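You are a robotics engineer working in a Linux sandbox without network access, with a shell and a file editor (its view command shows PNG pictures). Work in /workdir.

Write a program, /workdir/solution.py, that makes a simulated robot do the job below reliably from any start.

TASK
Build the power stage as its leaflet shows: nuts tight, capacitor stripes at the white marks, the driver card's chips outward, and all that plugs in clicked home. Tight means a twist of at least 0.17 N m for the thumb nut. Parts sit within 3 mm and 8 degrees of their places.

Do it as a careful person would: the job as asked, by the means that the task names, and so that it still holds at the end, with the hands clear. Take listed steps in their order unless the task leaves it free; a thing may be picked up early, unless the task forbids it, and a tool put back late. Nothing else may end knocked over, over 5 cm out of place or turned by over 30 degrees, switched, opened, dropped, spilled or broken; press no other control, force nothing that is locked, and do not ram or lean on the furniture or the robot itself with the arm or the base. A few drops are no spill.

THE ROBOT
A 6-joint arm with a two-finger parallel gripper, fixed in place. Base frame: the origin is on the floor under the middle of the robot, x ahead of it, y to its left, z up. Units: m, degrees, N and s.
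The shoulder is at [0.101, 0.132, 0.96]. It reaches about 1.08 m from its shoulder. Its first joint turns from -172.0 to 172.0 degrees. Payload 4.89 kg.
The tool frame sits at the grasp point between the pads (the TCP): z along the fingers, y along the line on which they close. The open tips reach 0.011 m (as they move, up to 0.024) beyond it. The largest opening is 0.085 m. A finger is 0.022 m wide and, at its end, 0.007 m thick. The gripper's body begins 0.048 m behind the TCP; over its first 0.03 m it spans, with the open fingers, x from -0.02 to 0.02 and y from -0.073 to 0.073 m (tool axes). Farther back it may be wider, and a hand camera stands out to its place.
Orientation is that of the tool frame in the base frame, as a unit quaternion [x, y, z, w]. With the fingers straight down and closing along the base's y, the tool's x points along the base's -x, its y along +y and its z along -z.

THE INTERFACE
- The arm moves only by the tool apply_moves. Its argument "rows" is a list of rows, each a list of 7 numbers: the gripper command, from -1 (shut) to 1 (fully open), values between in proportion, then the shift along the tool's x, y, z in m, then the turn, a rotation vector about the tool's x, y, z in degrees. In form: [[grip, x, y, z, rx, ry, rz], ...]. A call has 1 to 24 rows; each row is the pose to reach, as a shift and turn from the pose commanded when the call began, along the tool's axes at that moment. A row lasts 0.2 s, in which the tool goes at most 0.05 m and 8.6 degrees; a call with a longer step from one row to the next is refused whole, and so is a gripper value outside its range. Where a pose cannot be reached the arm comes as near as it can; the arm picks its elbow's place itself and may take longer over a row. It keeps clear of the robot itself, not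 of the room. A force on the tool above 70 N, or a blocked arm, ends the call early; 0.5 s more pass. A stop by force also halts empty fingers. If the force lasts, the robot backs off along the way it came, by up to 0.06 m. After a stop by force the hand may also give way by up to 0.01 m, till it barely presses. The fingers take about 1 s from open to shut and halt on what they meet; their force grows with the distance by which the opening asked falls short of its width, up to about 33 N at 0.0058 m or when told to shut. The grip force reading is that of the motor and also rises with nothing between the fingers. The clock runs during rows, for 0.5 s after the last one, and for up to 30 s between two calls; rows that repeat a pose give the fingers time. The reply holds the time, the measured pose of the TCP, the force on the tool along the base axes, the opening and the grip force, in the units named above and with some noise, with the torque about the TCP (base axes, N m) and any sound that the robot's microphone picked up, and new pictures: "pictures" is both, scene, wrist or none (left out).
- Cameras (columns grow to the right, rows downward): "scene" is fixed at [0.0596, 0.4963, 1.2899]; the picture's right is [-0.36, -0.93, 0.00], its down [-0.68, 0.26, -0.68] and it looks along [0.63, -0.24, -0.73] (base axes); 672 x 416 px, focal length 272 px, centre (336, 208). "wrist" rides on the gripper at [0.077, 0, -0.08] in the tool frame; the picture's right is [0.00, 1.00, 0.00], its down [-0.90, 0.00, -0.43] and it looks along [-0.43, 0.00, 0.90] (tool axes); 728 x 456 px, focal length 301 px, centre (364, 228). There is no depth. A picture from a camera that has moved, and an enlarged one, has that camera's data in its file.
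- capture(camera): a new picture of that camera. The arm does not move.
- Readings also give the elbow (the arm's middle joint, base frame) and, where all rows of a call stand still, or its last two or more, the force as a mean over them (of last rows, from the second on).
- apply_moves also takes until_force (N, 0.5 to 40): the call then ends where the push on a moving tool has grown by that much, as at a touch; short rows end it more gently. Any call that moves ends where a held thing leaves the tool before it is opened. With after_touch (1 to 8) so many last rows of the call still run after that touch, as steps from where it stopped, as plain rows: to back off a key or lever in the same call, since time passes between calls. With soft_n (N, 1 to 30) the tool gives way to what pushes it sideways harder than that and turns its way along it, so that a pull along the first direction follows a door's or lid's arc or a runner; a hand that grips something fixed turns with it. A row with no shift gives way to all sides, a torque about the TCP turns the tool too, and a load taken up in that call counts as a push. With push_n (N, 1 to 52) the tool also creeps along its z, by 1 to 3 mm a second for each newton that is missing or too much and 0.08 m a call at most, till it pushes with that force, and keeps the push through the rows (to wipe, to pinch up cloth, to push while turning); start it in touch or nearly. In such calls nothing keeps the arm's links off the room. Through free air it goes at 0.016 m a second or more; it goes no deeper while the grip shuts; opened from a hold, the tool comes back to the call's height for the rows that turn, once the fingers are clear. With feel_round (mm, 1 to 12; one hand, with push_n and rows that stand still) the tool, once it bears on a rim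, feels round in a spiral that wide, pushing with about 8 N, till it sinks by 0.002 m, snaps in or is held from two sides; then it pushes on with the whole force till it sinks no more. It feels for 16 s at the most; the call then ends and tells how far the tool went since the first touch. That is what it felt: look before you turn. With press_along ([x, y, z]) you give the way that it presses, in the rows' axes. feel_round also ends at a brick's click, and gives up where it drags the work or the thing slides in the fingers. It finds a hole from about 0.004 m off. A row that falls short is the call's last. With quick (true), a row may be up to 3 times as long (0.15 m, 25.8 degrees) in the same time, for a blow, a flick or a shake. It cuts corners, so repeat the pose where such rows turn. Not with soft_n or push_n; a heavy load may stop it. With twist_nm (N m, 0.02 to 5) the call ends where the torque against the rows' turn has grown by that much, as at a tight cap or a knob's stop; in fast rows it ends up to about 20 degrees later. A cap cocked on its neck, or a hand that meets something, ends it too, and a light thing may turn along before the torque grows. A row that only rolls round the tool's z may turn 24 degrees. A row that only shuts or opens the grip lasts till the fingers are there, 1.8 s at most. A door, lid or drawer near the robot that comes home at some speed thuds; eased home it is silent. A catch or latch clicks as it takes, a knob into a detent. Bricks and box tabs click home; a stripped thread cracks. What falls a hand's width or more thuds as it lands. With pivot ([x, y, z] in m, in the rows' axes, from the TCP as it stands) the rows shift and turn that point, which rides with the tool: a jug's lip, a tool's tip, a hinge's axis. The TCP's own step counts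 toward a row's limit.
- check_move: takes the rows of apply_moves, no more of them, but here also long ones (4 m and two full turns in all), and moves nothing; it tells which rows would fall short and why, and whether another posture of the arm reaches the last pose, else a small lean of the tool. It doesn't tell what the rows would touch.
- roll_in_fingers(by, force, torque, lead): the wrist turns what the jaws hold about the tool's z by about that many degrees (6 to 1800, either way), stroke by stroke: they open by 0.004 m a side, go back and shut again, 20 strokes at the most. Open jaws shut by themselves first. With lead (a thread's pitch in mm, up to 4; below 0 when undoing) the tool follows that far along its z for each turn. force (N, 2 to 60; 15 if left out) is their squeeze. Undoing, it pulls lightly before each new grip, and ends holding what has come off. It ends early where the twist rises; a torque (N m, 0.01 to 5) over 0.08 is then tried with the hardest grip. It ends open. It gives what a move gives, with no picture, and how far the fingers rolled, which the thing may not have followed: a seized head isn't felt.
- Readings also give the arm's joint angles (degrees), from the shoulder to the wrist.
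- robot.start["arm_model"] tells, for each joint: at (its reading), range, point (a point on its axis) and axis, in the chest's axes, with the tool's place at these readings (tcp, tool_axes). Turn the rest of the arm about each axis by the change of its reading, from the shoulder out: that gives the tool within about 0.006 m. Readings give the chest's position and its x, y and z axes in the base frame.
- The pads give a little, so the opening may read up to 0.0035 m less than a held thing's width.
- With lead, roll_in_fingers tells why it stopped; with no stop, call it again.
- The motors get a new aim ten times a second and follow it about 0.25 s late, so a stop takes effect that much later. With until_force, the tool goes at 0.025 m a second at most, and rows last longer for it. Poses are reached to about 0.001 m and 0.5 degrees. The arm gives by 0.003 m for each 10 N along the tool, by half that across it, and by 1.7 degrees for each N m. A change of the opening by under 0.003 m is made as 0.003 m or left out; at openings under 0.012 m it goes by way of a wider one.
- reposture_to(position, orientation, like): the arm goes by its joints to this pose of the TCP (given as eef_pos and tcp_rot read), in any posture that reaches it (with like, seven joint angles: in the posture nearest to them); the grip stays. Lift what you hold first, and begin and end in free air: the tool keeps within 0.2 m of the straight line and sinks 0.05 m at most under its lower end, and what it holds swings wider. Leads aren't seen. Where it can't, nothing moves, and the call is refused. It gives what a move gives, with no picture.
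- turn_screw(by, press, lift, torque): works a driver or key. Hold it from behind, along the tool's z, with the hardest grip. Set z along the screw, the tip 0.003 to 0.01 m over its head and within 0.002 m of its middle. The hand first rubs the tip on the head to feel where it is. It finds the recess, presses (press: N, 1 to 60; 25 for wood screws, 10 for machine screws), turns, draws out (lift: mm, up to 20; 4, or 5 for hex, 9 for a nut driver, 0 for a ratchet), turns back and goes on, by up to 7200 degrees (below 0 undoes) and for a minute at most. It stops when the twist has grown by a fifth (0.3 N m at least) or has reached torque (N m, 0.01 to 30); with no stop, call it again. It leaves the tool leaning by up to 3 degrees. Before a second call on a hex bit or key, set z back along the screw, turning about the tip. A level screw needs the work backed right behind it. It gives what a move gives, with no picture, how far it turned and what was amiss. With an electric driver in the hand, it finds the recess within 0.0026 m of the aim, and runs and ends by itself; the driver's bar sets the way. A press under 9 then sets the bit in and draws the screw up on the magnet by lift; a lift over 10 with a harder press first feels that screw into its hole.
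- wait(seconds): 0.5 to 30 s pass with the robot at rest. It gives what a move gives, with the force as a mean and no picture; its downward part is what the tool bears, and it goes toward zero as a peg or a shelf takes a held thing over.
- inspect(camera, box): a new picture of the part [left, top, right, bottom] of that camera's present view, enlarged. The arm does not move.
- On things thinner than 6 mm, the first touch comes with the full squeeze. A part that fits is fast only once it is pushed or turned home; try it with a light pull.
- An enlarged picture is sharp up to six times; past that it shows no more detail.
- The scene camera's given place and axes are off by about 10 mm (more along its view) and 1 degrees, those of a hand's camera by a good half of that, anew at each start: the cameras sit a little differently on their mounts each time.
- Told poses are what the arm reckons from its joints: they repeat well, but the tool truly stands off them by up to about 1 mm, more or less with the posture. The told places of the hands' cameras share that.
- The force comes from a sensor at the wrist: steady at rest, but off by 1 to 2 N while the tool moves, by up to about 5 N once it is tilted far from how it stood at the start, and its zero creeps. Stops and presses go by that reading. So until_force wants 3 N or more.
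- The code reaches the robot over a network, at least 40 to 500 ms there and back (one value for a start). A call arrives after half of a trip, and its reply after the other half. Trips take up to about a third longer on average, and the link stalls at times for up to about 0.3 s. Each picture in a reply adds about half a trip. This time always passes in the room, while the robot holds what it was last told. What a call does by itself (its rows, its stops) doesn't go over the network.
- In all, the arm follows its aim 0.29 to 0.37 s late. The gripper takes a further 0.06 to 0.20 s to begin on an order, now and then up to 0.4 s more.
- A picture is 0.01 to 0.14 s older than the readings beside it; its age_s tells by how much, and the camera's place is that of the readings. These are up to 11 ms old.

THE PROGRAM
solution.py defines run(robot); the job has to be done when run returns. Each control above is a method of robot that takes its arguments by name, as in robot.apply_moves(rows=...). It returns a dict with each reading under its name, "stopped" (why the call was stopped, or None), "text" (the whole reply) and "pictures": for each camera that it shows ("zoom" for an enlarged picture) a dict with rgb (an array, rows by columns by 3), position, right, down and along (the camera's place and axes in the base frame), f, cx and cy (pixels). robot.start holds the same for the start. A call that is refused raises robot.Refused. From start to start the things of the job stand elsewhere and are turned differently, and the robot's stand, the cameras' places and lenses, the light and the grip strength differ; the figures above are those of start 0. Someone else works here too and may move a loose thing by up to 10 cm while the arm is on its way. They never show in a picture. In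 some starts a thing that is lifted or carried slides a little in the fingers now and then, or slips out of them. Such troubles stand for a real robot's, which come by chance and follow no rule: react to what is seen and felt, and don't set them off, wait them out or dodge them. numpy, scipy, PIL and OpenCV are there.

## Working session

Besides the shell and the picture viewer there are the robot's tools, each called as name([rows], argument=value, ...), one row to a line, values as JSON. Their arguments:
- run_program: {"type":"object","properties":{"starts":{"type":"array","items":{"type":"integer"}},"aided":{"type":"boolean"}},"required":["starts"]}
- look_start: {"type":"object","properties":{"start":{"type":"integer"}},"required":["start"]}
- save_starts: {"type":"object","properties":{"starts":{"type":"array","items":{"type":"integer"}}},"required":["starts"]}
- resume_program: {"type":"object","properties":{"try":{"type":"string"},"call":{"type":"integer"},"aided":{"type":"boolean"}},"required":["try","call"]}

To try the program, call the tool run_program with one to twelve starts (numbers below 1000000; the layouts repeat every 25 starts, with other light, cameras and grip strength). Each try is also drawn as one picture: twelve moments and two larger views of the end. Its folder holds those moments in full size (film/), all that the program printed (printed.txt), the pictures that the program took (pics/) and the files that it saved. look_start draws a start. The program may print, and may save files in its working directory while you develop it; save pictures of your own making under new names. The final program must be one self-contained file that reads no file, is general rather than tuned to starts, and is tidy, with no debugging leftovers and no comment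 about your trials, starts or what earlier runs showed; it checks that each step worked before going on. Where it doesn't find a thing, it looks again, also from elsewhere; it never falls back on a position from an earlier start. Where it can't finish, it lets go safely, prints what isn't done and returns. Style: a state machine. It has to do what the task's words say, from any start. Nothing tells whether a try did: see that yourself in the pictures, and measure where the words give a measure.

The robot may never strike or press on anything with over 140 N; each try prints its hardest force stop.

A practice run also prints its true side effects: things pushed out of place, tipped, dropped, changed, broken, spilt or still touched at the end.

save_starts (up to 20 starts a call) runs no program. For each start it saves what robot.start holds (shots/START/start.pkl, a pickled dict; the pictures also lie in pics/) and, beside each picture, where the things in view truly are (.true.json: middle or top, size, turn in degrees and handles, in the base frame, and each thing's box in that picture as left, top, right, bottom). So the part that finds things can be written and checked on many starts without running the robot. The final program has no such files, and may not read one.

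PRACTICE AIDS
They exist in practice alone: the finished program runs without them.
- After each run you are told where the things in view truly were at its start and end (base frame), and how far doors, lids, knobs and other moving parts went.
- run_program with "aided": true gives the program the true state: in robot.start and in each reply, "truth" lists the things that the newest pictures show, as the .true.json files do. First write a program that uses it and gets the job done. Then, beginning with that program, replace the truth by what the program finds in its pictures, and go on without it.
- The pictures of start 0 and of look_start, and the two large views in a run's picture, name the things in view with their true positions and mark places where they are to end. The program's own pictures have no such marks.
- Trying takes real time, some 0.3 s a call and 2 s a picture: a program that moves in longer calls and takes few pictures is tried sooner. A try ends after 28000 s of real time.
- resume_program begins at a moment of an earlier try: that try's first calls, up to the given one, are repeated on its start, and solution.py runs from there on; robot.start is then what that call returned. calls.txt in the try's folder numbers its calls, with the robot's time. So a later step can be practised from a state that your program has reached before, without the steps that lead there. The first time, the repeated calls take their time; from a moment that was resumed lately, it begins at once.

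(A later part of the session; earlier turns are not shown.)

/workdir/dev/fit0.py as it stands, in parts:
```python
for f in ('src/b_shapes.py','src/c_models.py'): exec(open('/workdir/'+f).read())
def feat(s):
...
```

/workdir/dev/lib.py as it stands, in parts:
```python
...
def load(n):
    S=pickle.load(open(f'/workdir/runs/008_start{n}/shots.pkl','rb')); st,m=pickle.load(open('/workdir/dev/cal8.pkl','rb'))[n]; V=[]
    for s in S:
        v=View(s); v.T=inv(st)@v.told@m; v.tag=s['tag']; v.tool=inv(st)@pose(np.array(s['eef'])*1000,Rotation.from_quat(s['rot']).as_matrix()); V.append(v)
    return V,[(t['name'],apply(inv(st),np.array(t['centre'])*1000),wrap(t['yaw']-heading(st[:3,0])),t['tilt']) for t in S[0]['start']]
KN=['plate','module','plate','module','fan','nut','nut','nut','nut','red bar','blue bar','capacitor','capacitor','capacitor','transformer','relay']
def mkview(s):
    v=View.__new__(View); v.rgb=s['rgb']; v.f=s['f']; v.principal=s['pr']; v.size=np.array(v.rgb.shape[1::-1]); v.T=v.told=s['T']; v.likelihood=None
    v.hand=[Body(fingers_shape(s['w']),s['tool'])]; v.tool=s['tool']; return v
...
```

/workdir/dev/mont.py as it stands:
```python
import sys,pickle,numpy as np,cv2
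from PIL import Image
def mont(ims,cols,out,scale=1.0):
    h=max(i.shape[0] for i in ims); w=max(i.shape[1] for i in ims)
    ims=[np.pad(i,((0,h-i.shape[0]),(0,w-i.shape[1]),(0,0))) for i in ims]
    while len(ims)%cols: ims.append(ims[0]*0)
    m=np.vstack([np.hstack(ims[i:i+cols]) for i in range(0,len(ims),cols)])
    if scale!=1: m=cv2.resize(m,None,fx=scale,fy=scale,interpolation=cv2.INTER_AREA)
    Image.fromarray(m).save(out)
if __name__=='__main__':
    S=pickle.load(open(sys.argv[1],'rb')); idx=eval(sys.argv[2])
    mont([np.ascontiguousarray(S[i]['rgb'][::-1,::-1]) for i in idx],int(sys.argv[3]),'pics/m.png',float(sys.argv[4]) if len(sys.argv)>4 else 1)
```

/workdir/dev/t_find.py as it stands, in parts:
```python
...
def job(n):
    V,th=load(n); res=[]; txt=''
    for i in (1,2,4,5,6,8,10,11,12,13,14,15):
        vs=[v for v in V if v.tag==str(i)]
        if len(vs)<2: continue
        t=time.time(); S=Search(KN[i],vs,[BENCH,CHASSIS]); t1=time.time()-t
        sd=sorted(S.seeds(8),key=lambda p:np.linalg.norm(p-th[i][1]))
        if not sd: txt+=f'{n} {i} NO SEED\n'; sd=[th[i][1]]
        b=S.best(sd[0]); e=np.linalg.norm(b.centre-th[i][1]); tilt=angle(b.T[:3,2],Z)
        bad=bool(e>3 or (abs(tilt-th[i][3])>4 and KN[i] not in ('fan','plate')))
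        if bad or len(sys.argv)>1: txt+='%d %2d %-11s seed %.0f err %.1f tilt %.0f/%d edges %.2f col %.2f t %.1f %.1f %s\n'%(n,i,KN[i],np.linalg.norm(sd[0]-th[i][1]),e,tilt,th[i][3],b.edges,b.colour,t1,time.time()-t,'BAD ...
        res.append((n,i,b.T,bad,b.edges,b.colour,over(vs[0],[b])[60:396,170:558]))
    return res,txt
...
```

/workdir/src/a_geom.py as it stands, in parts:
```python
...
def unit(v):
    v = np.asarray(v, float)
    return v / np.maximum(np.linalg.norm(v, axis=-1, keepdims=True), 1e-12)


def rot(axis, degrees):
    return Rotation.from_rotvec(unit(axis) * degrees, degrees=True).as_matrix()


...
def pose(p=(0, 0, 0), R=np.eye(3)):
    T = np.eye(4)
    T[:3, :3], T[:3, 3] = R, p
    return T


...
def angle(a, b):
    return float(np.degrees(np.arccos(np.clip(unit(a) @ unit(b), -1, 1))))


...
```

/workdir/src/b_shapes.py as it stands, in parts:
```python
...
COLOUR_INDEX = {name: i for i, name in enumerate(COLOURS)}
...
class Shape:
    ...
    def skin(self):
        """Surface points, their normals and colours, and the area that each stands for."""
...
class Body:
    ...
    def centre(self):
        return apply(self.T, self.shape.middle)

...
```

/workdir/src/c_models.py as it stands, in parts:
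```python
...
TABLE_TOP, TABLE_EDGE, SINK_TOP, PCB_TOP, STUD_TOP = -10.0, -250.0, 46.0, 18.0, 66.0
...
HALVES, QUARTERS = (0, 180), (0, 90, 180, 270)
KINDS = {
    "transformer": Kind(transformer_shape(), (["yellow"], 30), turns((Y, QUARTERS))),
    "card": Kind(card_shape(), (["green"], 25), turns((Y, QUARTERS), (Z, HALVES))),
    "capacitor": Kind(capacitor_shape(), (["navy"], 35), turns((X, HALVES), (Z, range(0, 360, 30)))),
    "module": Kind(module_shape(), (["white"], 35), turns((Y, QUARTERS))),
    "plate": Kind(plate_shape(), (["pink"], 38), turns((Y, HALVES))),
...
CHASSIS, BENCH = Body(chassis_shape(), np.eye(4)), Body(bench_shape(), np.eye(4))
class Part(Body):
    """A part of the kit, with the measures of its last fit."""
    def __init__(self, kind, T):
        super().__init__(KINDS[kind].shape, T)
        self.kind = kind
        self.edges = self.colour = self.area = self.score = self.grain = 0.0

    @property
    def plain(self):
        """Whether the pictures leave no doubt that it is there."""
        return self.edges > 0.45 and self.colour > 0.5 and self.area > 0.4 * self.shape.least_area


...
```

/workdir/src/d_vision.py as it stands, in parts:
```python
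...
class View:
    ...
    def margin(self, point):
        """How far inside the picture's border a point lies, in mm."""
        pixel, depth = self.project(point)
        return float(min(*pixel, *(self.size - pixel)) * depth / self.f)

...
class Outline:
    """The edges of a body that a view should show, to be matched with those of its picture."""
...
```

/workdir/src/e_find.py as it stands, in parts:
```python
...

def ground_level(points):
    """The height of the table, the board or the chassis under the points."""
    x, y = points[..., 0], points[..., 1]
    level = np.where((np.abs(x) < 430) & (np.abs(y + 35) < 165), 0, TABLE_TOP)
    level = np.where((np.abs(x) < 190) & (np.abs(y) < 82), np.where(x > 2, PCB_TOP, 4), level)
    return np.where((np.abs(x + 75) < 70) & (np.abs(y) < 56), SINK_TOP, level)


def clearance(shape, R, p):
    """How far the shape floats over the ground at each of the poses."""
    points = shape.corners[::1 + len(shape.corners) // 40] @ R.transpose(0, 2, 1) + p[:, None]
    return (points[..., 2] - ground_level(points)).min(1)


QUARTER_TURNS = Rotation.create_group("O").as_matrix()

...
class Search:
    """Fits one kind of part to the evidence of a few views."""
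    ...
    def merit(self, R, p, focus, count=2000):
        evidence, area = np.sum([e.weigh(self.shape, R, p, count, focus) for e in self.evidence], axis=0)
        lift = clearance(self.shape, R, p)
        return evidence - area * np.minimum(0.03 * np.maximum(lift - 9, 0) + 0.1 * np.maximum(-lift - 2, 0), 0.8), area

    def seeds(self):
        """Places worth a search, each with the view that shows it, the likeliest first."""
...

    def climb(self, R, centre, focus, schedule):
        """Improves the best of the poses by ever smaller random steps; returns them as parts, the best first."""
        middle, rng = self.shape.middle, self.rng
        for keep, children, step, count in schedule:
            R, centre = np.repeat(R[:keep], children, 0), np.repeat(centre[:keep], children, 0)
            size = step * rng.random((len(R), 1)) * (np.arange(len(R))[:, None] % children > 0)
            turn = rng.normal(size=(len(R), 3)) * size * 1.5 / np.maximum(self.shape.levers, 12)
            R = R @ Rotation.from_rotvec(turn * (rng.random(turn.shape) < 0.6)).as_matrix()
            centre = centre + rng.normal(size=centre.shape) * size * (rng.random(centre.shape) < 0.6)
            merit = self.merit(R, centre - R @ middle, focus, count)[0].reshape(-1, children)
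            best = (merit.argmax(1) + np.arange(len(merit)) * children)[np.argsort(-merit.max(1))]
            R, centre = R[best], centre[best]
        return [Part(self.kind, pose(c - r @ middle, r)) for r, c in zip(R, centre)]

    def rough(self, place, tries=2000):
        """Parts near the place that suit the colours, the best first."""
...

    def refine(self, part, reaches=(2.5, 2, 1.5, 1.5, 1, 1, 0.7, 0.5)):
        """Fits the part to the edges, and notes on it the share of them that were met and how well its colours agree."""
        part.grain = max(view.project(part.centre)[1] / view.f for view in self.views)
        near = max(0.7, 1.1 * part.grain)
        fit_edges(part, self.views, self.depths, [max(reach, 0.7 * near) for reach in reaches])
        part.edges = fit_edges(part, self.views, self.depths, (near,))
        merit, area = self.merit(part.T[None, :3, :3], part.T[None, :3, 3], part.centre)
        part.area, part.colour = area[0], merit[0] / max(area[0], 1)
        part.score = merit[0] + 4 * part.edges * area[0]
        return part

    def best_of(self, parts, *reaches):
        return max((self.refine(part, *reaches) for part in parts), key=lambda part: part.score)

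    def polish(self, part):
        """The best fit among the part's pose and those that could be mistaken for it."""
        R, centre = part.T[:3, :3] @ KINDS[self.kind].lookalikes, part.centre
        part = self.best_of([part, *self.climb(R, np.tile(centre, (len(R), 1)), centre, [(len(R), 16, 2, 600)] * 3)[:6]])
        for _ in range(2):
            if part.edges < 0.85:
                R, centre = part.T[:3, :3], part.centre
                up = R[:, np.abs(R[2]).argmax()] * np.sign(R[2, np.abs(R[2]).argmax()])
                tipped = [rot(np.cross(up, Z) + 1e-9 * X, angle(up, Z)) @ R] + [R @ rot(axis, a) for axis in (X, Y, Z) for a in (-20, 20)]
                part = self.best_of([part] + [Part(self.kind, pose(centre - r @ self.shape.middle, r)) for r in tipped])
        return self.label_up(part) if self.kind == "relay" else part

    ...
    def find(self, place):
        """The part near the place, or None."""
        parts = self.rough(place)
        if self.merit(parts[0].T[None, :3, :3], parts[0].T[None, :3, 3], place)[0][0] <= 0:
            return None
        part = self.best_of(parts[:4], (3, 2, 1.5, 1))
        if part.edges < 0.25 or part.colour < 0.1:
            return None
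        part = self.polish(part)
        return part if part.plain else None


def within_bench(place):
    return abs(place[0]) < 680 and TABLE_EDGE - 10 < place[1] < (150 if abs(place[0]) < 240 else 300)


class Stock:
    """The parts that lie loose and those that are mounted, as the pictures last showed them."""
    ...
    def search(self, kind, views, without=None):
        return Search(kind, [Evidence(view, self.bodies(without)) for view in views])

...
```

```bash
cd /workdir; python3 - <<'EOF'
s=open('src/e_find.py').read()
s=s.replace('''        part.score = merit[0] + 4 * part.edges * area[0]
''','''        length = sum(len(Outline(e.view, part, e.depth).rows) for e in self.evidence) * self.shape.step
        part.sunk = clearance(self.shape, part.T[None, :3, :3], part.T[None, :3, 3], -8)[0] < -3 - 5 * part.grain
        part.score = merit[0] + (part.edges - 0.4) * 24 * length - 3 * area[0] * part.sunk
''')
s=s.replace('''def ground_level(points):
    """The height of the table, the board or the chassis under the points."""
    x, y = points[..., 0], points[..., 1]
    level = np.where((np.abs(x) < 430) & (np.abs(y + 35) < 165), 0, TABLE_TOP)
    level = np.where((np.abs(x) < 190) & (np.abs(y) < 82), np.where(x > 2, PCB_TOP, 4), level)
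    return np.where((np.abs(x + 75) < 70) & (np.abs(y) < 56), SINK_TOP, level)


def clearance(shape, R, p):
    """How far the shape floats over the ground at each of the poses."""
    points = shape.corners[::1 + len(shape.corners) // 40] @ R.transpose(0, 2, 1) + p[:, None]
    return (points[..., 2] - ground_level(points)).min(1)
''','''def ground_level(points, wider=0.0):
    """The height of the table, the board or the chassis under the points, with each step taken so much wider."""
    x, y = points[..., 0], points[..., 1]
    level = np.where((np.abs(x) < 430 + wider) & (np.abs(y + 35) < 165 + wider), 0, TABLE_TOP)
    level = np.where((np.abs(x) < 190 + wider) & (np.abs(y) < 82 + wider), np.where(x > 2 - wider, PCB_TOP, 4), level)
    return np.where((np.abs(x + 75) < 70 + wider) & (np.abs(y) < 56 + wider), SINK_TOP, level)


def clearance(shape, R, p, wider=0.0):
    """How far the shape floats over the ground at each of the poses."""
    points = shape.corners[::1 + len(shape.corners) // 40] @ R.transpose(0, 2, 1) + p[:, None]
    return (points[..., 2] - ground_level(points, wider)).min(1)
''')
s=s.replace("TABLE_EDGE - 10 < place[1]","TABLE_EDGE + 6 < place[1]")
s=s.replace("        return part if part.plain else None","        return part if part.plain and within_bench(part.centre) else None")
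open('src/e_find.py','w').write(s)
s=open('src/c_models.py').read()
s=s.replace('''        self.edges = self.colour = self.area = self.score = self.grain = 0.0
''','''        self.edges = self.colour = self.area = self.score = self.grain = 0.0
        self.sunk = False
''').replace("and self.area > 0.4 * self.shape.least_area","and self.area > 0.4 * self.shape.least_area and not self.sunk")
open('src/c_models.py','w').write(s)
EOF
time python3 dev/t_stock.py;  python3 -c "
exec(open('dev/lib.py').read())
ims=[]
for n,i in ((1,0),(8,0),(6,4),(6,3)):
  S,st,th=pickle.load(open(f'runs/009_start{n}/survey.pkl','rb')); ims.append(np.ascontiguousarray(S[i]['rgb'][::-1,::-1]))
mont(ims,2,'pics/m.png',0.8)
"
```

```text
1: 19.0s missing [('module', 1)]
2: 20.3s missing []
   capacitor [477. -79.   4.] err 4.6 tilt 92/90 edges 0.73 col 2.14 area 2.3
4: 23.2s missing []
6: 18.8s missing [('capacitor', 1)]
   fan [-448.  -87.   22.] err 5.3 tilt 101/15 edges 0.80 col 2.59 area 2.3
8: 19.6s missing [('module', 1)]
   relay [449. -74.   6.] err 2.3 tilt 94/112 edges 0.72 col 2.62 area 2.6
9: 15.8s missing []
11: 15.3s missing []
   capacitor [326. -10.  22.] err 4.1 tilt 91/90 edges 0.72 col 2.25 area 3.1
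   capacitor [404. -19.  21.] err 4.9 tilt 92/90 edges 0.61 col 2.14 area 2.4
14: 17.4s missing []
   card [311.  63.  48.] err -1.0 tilt 154/-1 edges 0.46 col 1.74 area 2.9
18: 14.7s missing []
   card [311.  66.  42.] err -1.0 tilt 155/-1 edges 0.51 col 2.01 area 2.9
   nut [-109. -206.    5.] err 1.5 tilt 86/97 edges 0.96 col 2.79 area 1.1
19: 14.4s missing []

transformer 10 edges [0.659 0.781 0.896] colour [1.944 2.39  2.688]
card 10 edges [0.456 0.735 0.82 ] colour [1.085 1.351 2.01 ]
capacitor 29 edges [0.609 0.722 0.854] colour [1.785 2.334 2.687]
module 18 edges [0.553 0.695 0.865] colour [1.197 1.96  2.63 ]
plate 20 edges [0.807 0.897 0.955] colour [2.781 2.894 2.944]
red bar 10 edges [0.557 0.9   0.963] colour [2.169 2.643 2.819]
blue bar 10 edges [0.687 0.891 0.973] colour [2.013 2.27  2.35 ]
fan 10 edges [0.72  0.793 0.879] colour [2.158 2.418 2.647]
relay 10 edges [0.72  0.819 0.981] colour [2.101 2.809 2.937]
nut 40 edges [0.592 0.809 0.962] colour [1.687 2.278 2.792]
real	1m44.400s
user	2m55.744s
sys	0m2.644s
```

View /workdir/pics/m.png

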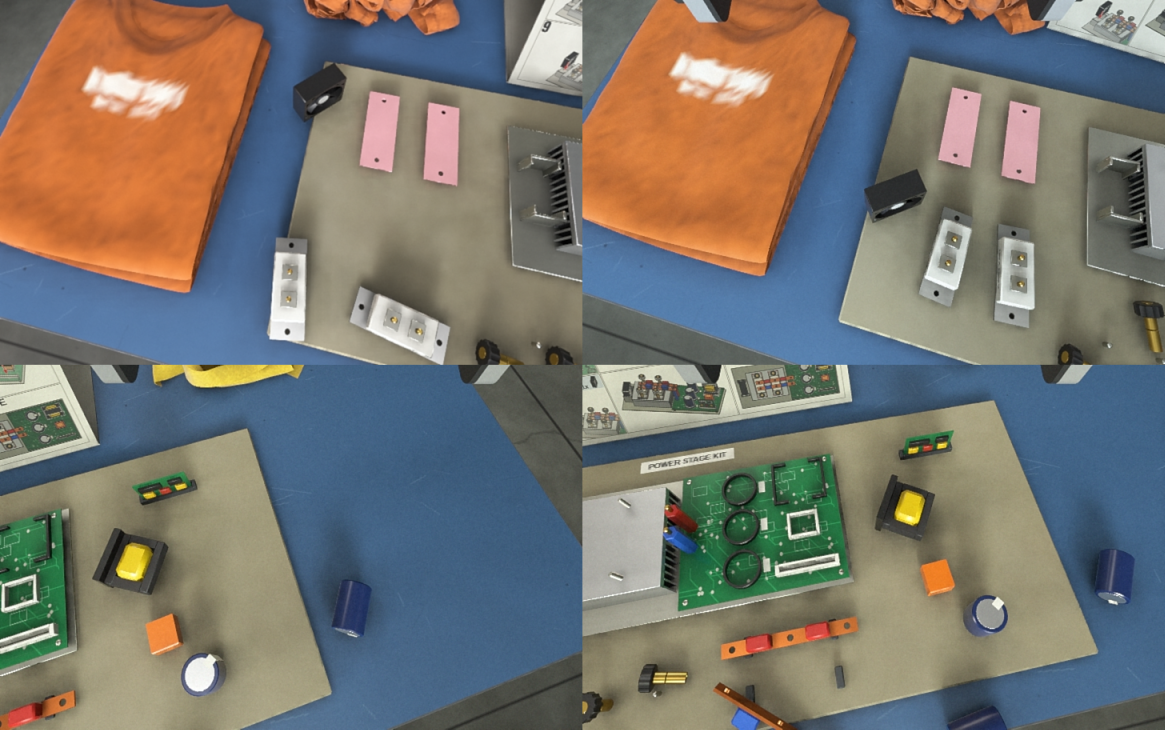

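```bash
cd /workdir; cat > /tmp/a.py <<'EOF'
exec(open('/workdir/dev/lib.py').read())
for n,kind in ((1,'module'),(8,'module'),(14,'card')):
    S,st,th=pickle.load(open(f'runs/009_start{n}/survey.pkl','rb')); V=[mkview(s) for s in S]
    k=Stock(); s=k.search(kind,V)
    for place,view in s.seeds()[:4]:
        showing = sorted(s.evidence, key=lambda e: (e.view is not view, -e.view.margin(place)))
        q=Search(kind, showing[:1] + [e for e in showing[1:3] if e.view.margin(place) > -10])
        ps=q.rough(place); print(n,place.round(),len(q.views))
        for p in ps[:4]:
            m=q.merit(p.T[None,:3,:3],p.T[None,:3,3],place); c0=p.centre.round(); t0=angle(p.T[:3,2],Z); q.refine(p,(3,2,1.5,1)); print('    ',c0,round(t0),m[0].round(),'->',p.centre.round(),round(angle(p.T[:3,2],Z)),round(p.edges,2),round(p.colour,2),round(p.score),p.sunk)
        p=q.polish(max(ps[:4],key=lambda p:p.score)); print('  =>',p.centre.round(),round(angle(p.T[:3,2],Z)),round(p.edges,2),round(p.colour,2),round(p.score),p.sunk)
EOF
python3 /tmp/a.py
```

```text
1 [-278. -168.   15.] 3
     [-299. -163.   21.] 4 [17790.] -> [-301. -163.   19.] 1 0.72 2.48 32690 False
     [-299. -171.   22.] 110 [15500.] -> [-301. -170.   13.] 114 0.33 1.61 -11874 True
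     [-299. -170.   20.] 105 [14962.] -> [-301. -170.   16.] 114 0.37 2.04 13206 False
     [-301. -171.   17.] 108 [14614.] -> [-302. -169.    9.] 114 0.36 1.55 -11127 True
  => [-301. -163.   19.] 1 0.71 2.48 32308 False
1 [-412. -181.   15.] 2
     [-418. -161.   30.] 19 [11901.] -> [-415. -160.   34.] 17 0.33 1.65 8395 False
     [-422. -157.   18.] 106 [10199.] -> [-423. -155.    9.] 114 0.44 1.13 -10978 True
     [-420. -170.   27.] 70 [9248.] -> [-418. -170.   25.] 73 0.17 1.77 667 False
     [-423. -162.   18.] 91 [9295.] -> [-422. -163.   21.] 92 0.22 1.81 3386 False
  => [-415. -160.   33.] 17 0.34 1.66 9062 False
1 [ 312. -141.   15.] 2
     [ 323. -143.   47.] 89 [1357.] -> [ 321. -141.   48.] 93 0.32 0.2 -1487 False
     [ 322. -143.   45.] 93 [1480.] -> [ 321. -143.   48.] 94 0.27 0.03 -3232 False
     [ 317. -139.   47.] 87 [1079.] -> [ 315. -138.   43.] 89 0.27 -0.42 -4999 False
     [ 321. -138.   47.] 90 [673.] -> [ 321. -139.   48.] 93 0.24 -0.32 -5489 False
  => [ 323. -138.   51.] 94 0.28 -0.21 -3593 False
1 [-321. -161.   15.] 2
     [-304. -162.   23.] 8 [16028.] -> [-301. -163.   20.] 0 0.71 2.61 27207 False
     [-301. -164.   24.] 5 [15906.] -> [-301. -163.   20.] 0 0.71 2.61 27206 False
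     [-304. -163.   33.] 11 [15438.] -> [-301. -163.   20.] 0 0.7 2.61 26966 False
     [-301. -162.   26.] 8 [14816.] -> [-301. -163.   20.] 0 0.7 2.61 26869 False
  => [-301. -163.   20.] 0 0.71 2.62 27317 False
8 [-262. -141.   15.] 3
     [-271. -115.   19.] 105 [12274.] -> [-271. -114.   16.] 106 0.3 1.35 7723 False
     [-266. -116.   25.] 26 [11784.] -> [-268. -113.   23.] 29 0.38 1.18 9687 False
     [-256. -113.   18.] 98 [10807.] -> [-255. -113.   16.] 90 0.3 1.28 4209 False
     [-256. -116.   24.] 107 [10057.] -> [-257. -113.   20.] 114 0.34 1.29 7641 False
  => [-264. -112.   20.] 1 0.59 1.34 25136 False
8 [-336. -140.   15.] 2
     [-326. -121.   17.] 93 [8390.] -> [-328. -118.   20.] 102 0.28 1.59 3854 False
     [-343. -117.   28.] 111 [6638.] -> [-342. -115.   30.] 114 0.3 0.84 2807 False
     [-327. -128.   21.] 99 [6748.] -> [-329. -128.   19.] 102 0.22 1.11 -637 False
     [-340. -122.   22.] 113 [6552.] -> [-341. -122.   18.] 117 0.26 0.94 2520 False
  => [-326. -116.   26.] 121 0.38 1.12 5938 False
8 [330.  28.  15.] 3
     [330.  15.  51.] 92 [-3898.] -> [329.  15.  53.] 89 0.31 -1.17 -7128 False
     [336.  10.  51.] 86 [-4126.] -> [336.  10.  51.] 92 0.2 -1.23 -12441 False
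     [328.  11.  52.] 90 [-3957.] -> [329.  15.  50.] 90 0.27 -1.14 -8665 False
     [352.  22.  51.] 67 [-4177.] -> [353.  22.  49.] 69 0.2 -1.1 -10812 False
  => [330.  14.  53.] 94 0.32 -1.26 -7112 False
8 [384.  31.  15.] 2
     [385.  19.  51.] 69 [-2565.] -> [385.  24.  41.] 68 0.18 -1.75 -16614 True
     [401.  15.  39.] 111 [-3891.] -> [401.  15.  35.] 112 0.16 -1.59 -11346 False
     [370.  23.  19.] 114 [-4947.] -> [370.  21.  21.] 109 0.14 -1.24 -15404 False
     [382.  27.  19.] 79 [-5258.] -> [384.  30.  14.] 74 0.24 -1.84 -25829 True
  => [398.  26.  29.] 126 0.23 -1.62 -9892 False
14 [310.  78.  15.] 3
     [315.  72.  30.] 159 [5303.] -> [313.  68.  38.] 155 0.48 2.12 6526 False
     [310.  73.  22.] 147 [5473.] -> [308.  72.  23.] 150 0.4 1.43 3131 False
     [313.  73.  30.] 155 [5393.] -> [313.  68.  38.] 155 0.48 2.13 6444 False
     [315.  74.  25.] 160 [5164.] -> [314.  71.  33.] 155 0.46 2.16 6009 False
  => [311.  63.  48.] 154 0.45 1.75 5034 False
14 [333.  78.  15.] 3
     [314.  71.  34.] 158 [5517.] -> [312.  66.  43.] 155 0.48 1.97 6259 False
     [323.  73.  31.] 157 [3467.] -> [321.  68.  38.] 156 0.38 0.77 614 False
     [311.  60.  26.] 175 [2816.] -> [311.  62.  21.] 178 0.49 0.34 5482 False
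     [312.  70.  28.] 164 [2874.] -> [311.  66.  25.] 176 0.7 0.2 6152 False
  => [311.  63.  48.] 154 0.45 1.75 5022 False
14 [  2. -42.  51.] 3
     [ 52. -49.  49.] 174 [-70.] -> [ 53. -50.  54.] 173 0.25 -0.04 -3311 False
     [ 59. -47.  44.] 179 [-63.] -> [ 63. -45.  40.] 176 0.31 -0.43 -2893 False
     [ 31. -56.  48.] 92 [-162.] -> [ 29. -56.  51.] 89 0.23 -0.07 -4355 False
     [ 27. -52.  54.] 8 [-316.] -> [ 27. -53.  56.] 11 0.26 -0.1 -3978 False
  => [ 61. -42.  47.] 15 0.38 -0.45 -1173 False
14 [102.  45.  40.] 3
     [135.  41.  25.] 100 [245.] -> [135.  44.  28.] 99 0.53 -0.02 1856 False
     [116.  38.  49.] 170 [318.] -> [115.  39.  50.] 170 0.36 0.1 -548 False
     [125.  39.  23.] 78 [287.] -> [125.  36.  25.] 79 0.4 0.03 228 False
     [126.  43.  24.] 84 [81.] -> [128.  43.  27.] 81 0.45 -0.06 637 False
  => [137.  39.  37.] 96 0.72 -0.14 4026 False
```

```bash
cd /workdir; python3 - <<'EOF'
s=open('src/e_find.py').read()
a=s.index('    def climb('); b=s.index('    def refine(')
s=s[:a]+'''    def climb(self, R, centre, focus, schedule, level=False):
        """Improves the best of the poses by ever smaller random steps, or only by slides if level; the best comes first."""
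        middle, rng = self.shape.middle, self.rng
        for keep, children, step, count in schedule:
            R, centre = np.repeat(R[:keep], children, 0), np.repeat(centre[:keep], children, 0)
            size = step * rng.random((len(R), 1)) * (np.arange(len(R))[:, None] % children > 0)
            turn, shift = rng.normal(size=(2, len(R), 3)) * size * (rng.random((2, len(R), 3)) < 0.6)
            if level:
                R = Rotation.from_rotvec(turn * Z * 1.5 / self.shape.radius).as_matrix() @ R
            else:
                R = R @ Rotation.from_rotvec(turn * 1.5 / np.maximum(self.shape.levers, 12)).as_matrix()
            centre = centre + shift * (1, 1, not level)
            merit = self.merit(R, centre - R @ middle, focus, count)[0].reshape(-1, children)
            best = (merit.argmax(1) + np.arange(len(merit)) * children)[np.argsort(-merit.max(1))]
            R, centre = R[best], centre[best]
        return R, centre

    def parts(self, R, centre):
        return [Part(self.kind, pose(c - r @ self.shape.middle, r)) for r, c in zip(R, centre)]

    def scatter(self, R, place):
        """Centres that put the turned shape on the ground where the first view shows the place; the best comes first."""
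        rng, shape = self.rng, self.shape
        marked = shape.skin[0][np.isin(shape.skin[2], [COLOUR_INDEX[c] for c in KINDS[self.kind].mark[0]])]
        anchor = 0.7 * marked[rng.integers(0, len(marked), len(R))] + 0.3 * marked.mean(0)
        p = place + rng.normal(0, 3, (len(R), 3)) - np.einsum("nij,nj->ni", R, anchor)
        ray = unit(place - self.views[0].eye)
        p -= np.clip(clearance(shape, R, p), -45, 45)[:, None] * ray / ray[2]
        p[:, 2] -= clearance(shape, R, p)
        order = np.argsort(-self.merit(R, p, place, 160)[0])
        return R[order], (p + R @ shape.middle)[order]

    def rough(self, place):
        """Parts near the place that suit the colours, lying on each of their sides or askew, the best first."""
        def spin(count, lean):
            angles = np.column_stack([self.rng.uniform(0, 7, count), self.rng.normal(0, lean, count), self.rng.uniform(0, 7, count)])
            return Rotation.from_euler("ZXZ", angles).as_matrix()

        found = [self.climb(*self.scatter(spin(400, 0) @ side, place), place, [(8, 10, 6, 160)] * 2 + [(3, 16, 4, 300)] * 2, True)
                 for side in SIDES]
        askew = self.scatter(spin(1000, 0.25) @ SIDES[self.rng.integers(0, 6, 1000)], place)
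        askew = self.climb(*askew, place, [(24, 10, 6, 160)] * 3 + [(8, 16, 4, 300)] * 2)
        R, centre = (np.concatenate([best[k][:1] for best in found] + [askew[k][:2]]) for k in (0, 1))
        return self.parts(*self.climb(R, centre, place, [(8, 16, 3, 300)] * 2 + [(6, 16, 2, 600)] * 2))

'''+s[b:]
s=s.replace('QUARTER_TURNS = Rotation.create_group("O").as_matrix()','SIDES = np.array([rot(X, a) for a in QUARTERS] + [rot(Y, a) for a in (90, -90)])')
s=s.replace("*self.climb(R, np.tile(centre, (len(R), 1)), centre, [(len(R), 16, 2, 600)] * 3)[:6]])","*rivals[:6]])")
s=s.replace("        part = self.best_of([part, *rivals","        rivals = self.parts(*self.climb(R, np.tile(centre, (len(R), 1)), centre, [(len(R), 16, 2, 600)] * 3))\n        part = self.best_of([part, *rivals")
s=s.replace("[Part(self.kind, pose(centre - r @ self.shape.middle, r)) for r in tipped])","self.parts(tipped, [centre] * len(tipped)))")
s=s.replace("self.best_of(parts[:4], (3, 2, 1.5, 1))","self.best_of(parts, (3, 3, 2, 1.5, 1, 1))")
s=s.replace('''        for _ in range(2):
            if part.edges < 0.85:
                R, centre = part.T[:3, :3], part.centre
                up = R[:, np.abs(R[2]).argmax()] * np.sign(R[2, np.abs(R[2]).argmax()])
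                tipped = [rot(np.cross(up, Z) + 1e-9 * X, angle(up, Z)) @ R] + [R @ rot(axis, a) for axis in (X, Y, Z) for a in (-20, 20)]
                part = self.best_of([part] + self.parts(tipped, [centre] * len(tipped)))
''','''        if part.edges < 0.85:
            tipped = [part.T[:3, :3] @ rot(axis, a) for axis in (X, Y, Z) for a in (-20, 20)]
            part = self.best_of([part] + self.parts(tipped, [part.centre] * len(tipped)))
''')
open('src/e_find.py','w').write(s)
s=open('dev/t_find.py').read()
s=s.replace("S=Search(KN[i],vs,[BENCH,CHASSIS])","S=Stock().search(KN[i],vs)").replace("sorted(S.seeds(8),key","sorted([p for p,_ in S.seeds()],key").replace("b=S.best(sd[0]);","b=S.find(sd[0])\n        if b is None: txt+=f'{n} {i} {KN[i]} NONE\\n'; continue\n        pass;")
open('dev/t_find.py','w').write(s)
EOF
time python3 dev/t_stock.py; time python3 dev/t_find.py
```

```text
1: 17.0s missing []
2: 14.7s missing []
   capacitor [ 234. -187.   14.] err 5.0 tilt 88/90 edges 0.71 col 2.06 area 2.4
   module [-239. -122.   20.] err 1.8 tilt 1/0 edges 0.54 col 1.99 area 5.1
4: 17.0s missing []
6: 15.3s missing []
   capacitor [ 283. -242.    3.] err 5.1 tilt 89/90 edges 0.71 col 1.73 area 0.4
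   fan [-448.  -87.   22.] err 5.3 tilt 101/15 edges 0.81 col 2.59 area 2.3
8: 16.0s missing []
   relay [448. -75.  10.] err 4.3 tilt 93/112 edges 0.72 col 2.74 area 2.4
9: 14.4s missing []
11: 14.2s missing []
   capacitor [326. -10.  22.] err 4.1 tilt 91/90 edges 0.72 col 2.25 area 3.1
   capacitor [404. -19.  21.] err 4.9 tilt 92/90 edges 0.61 col 2.14 area 2.4
14: 15.1s missing []
18: 13.1s missing []
   nut [-109. -206.    5.] err 1.5 tilt 86/97 edges 0.95 col 2.81 area 1.1
19: 13.9s missing []

transformer 10 edges [0.651 0.778 0.895] colour [1.955 2.384 2.688]
card 10 edges [0.639 0.741 0.82 ] colour [1.029 1.308 1.564]
capacitor 30 edges [0.609 0.712 0.862] colour [1.729 2.335 2.689]
module 20 edges [0.542 0.708 0.865] colour [1.193 1.986 2.677]
plate 20 edges [0.807 0.899 0.942] colour [2.787 2.901 2.952]
red bar 10 edges [0.56  0.901 0.963] colour [2.169 2.649 2.819]
blue bar 10 edges [0.687 0.917 0.969] colour [2.087 2.285 2.359]
fan 10 edges [0.72  0.792 0.878] colour [2.176 2.423 2.647]
relay 10 edges [0.719 0.858 0.972] colour [2.438 2.826 2.937]
nut 40 edges [0.602 0.797 0.974] colour [1.732 2.317 2.812]
5 10 blue bar    seed 32 err 0.7 tilt 70/74 edges 0.96 col 2.41 t 0.2 0.8 BAD

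blue bar 11 edges [0.871 0.909 0.997] colour [2.438 2.569 2.624]
capacitor 36 edges [0.743 0.924 0.974] colour [1.776 2.517 2.854]
fan 12 edges [0.779 0.822 0.899] colour [2.016 2.637 2.811]
module 12 edges [0.709 0.775 0.88 ] colour [0.942 1.588 1.918]
nut 36 edges [0.871 0.939 0.99 ] colour [2.183 2.567 2.884]
plate 12 edges [0.813 0.907 0.984] colour [2.763 2.903 2.973]
relay 12 edges [0.872 0.962 1.   ] colour [2.73  2.87  2.975]
transformer 12 edges [0.762 0.838 0.926] colour [2.444 2.647 2.798]
real	1m29.284s
user	2m27.518s
sys	0m3.007s

real	1m5.894s
user	2m3.114s
sys	0m6.453s
```

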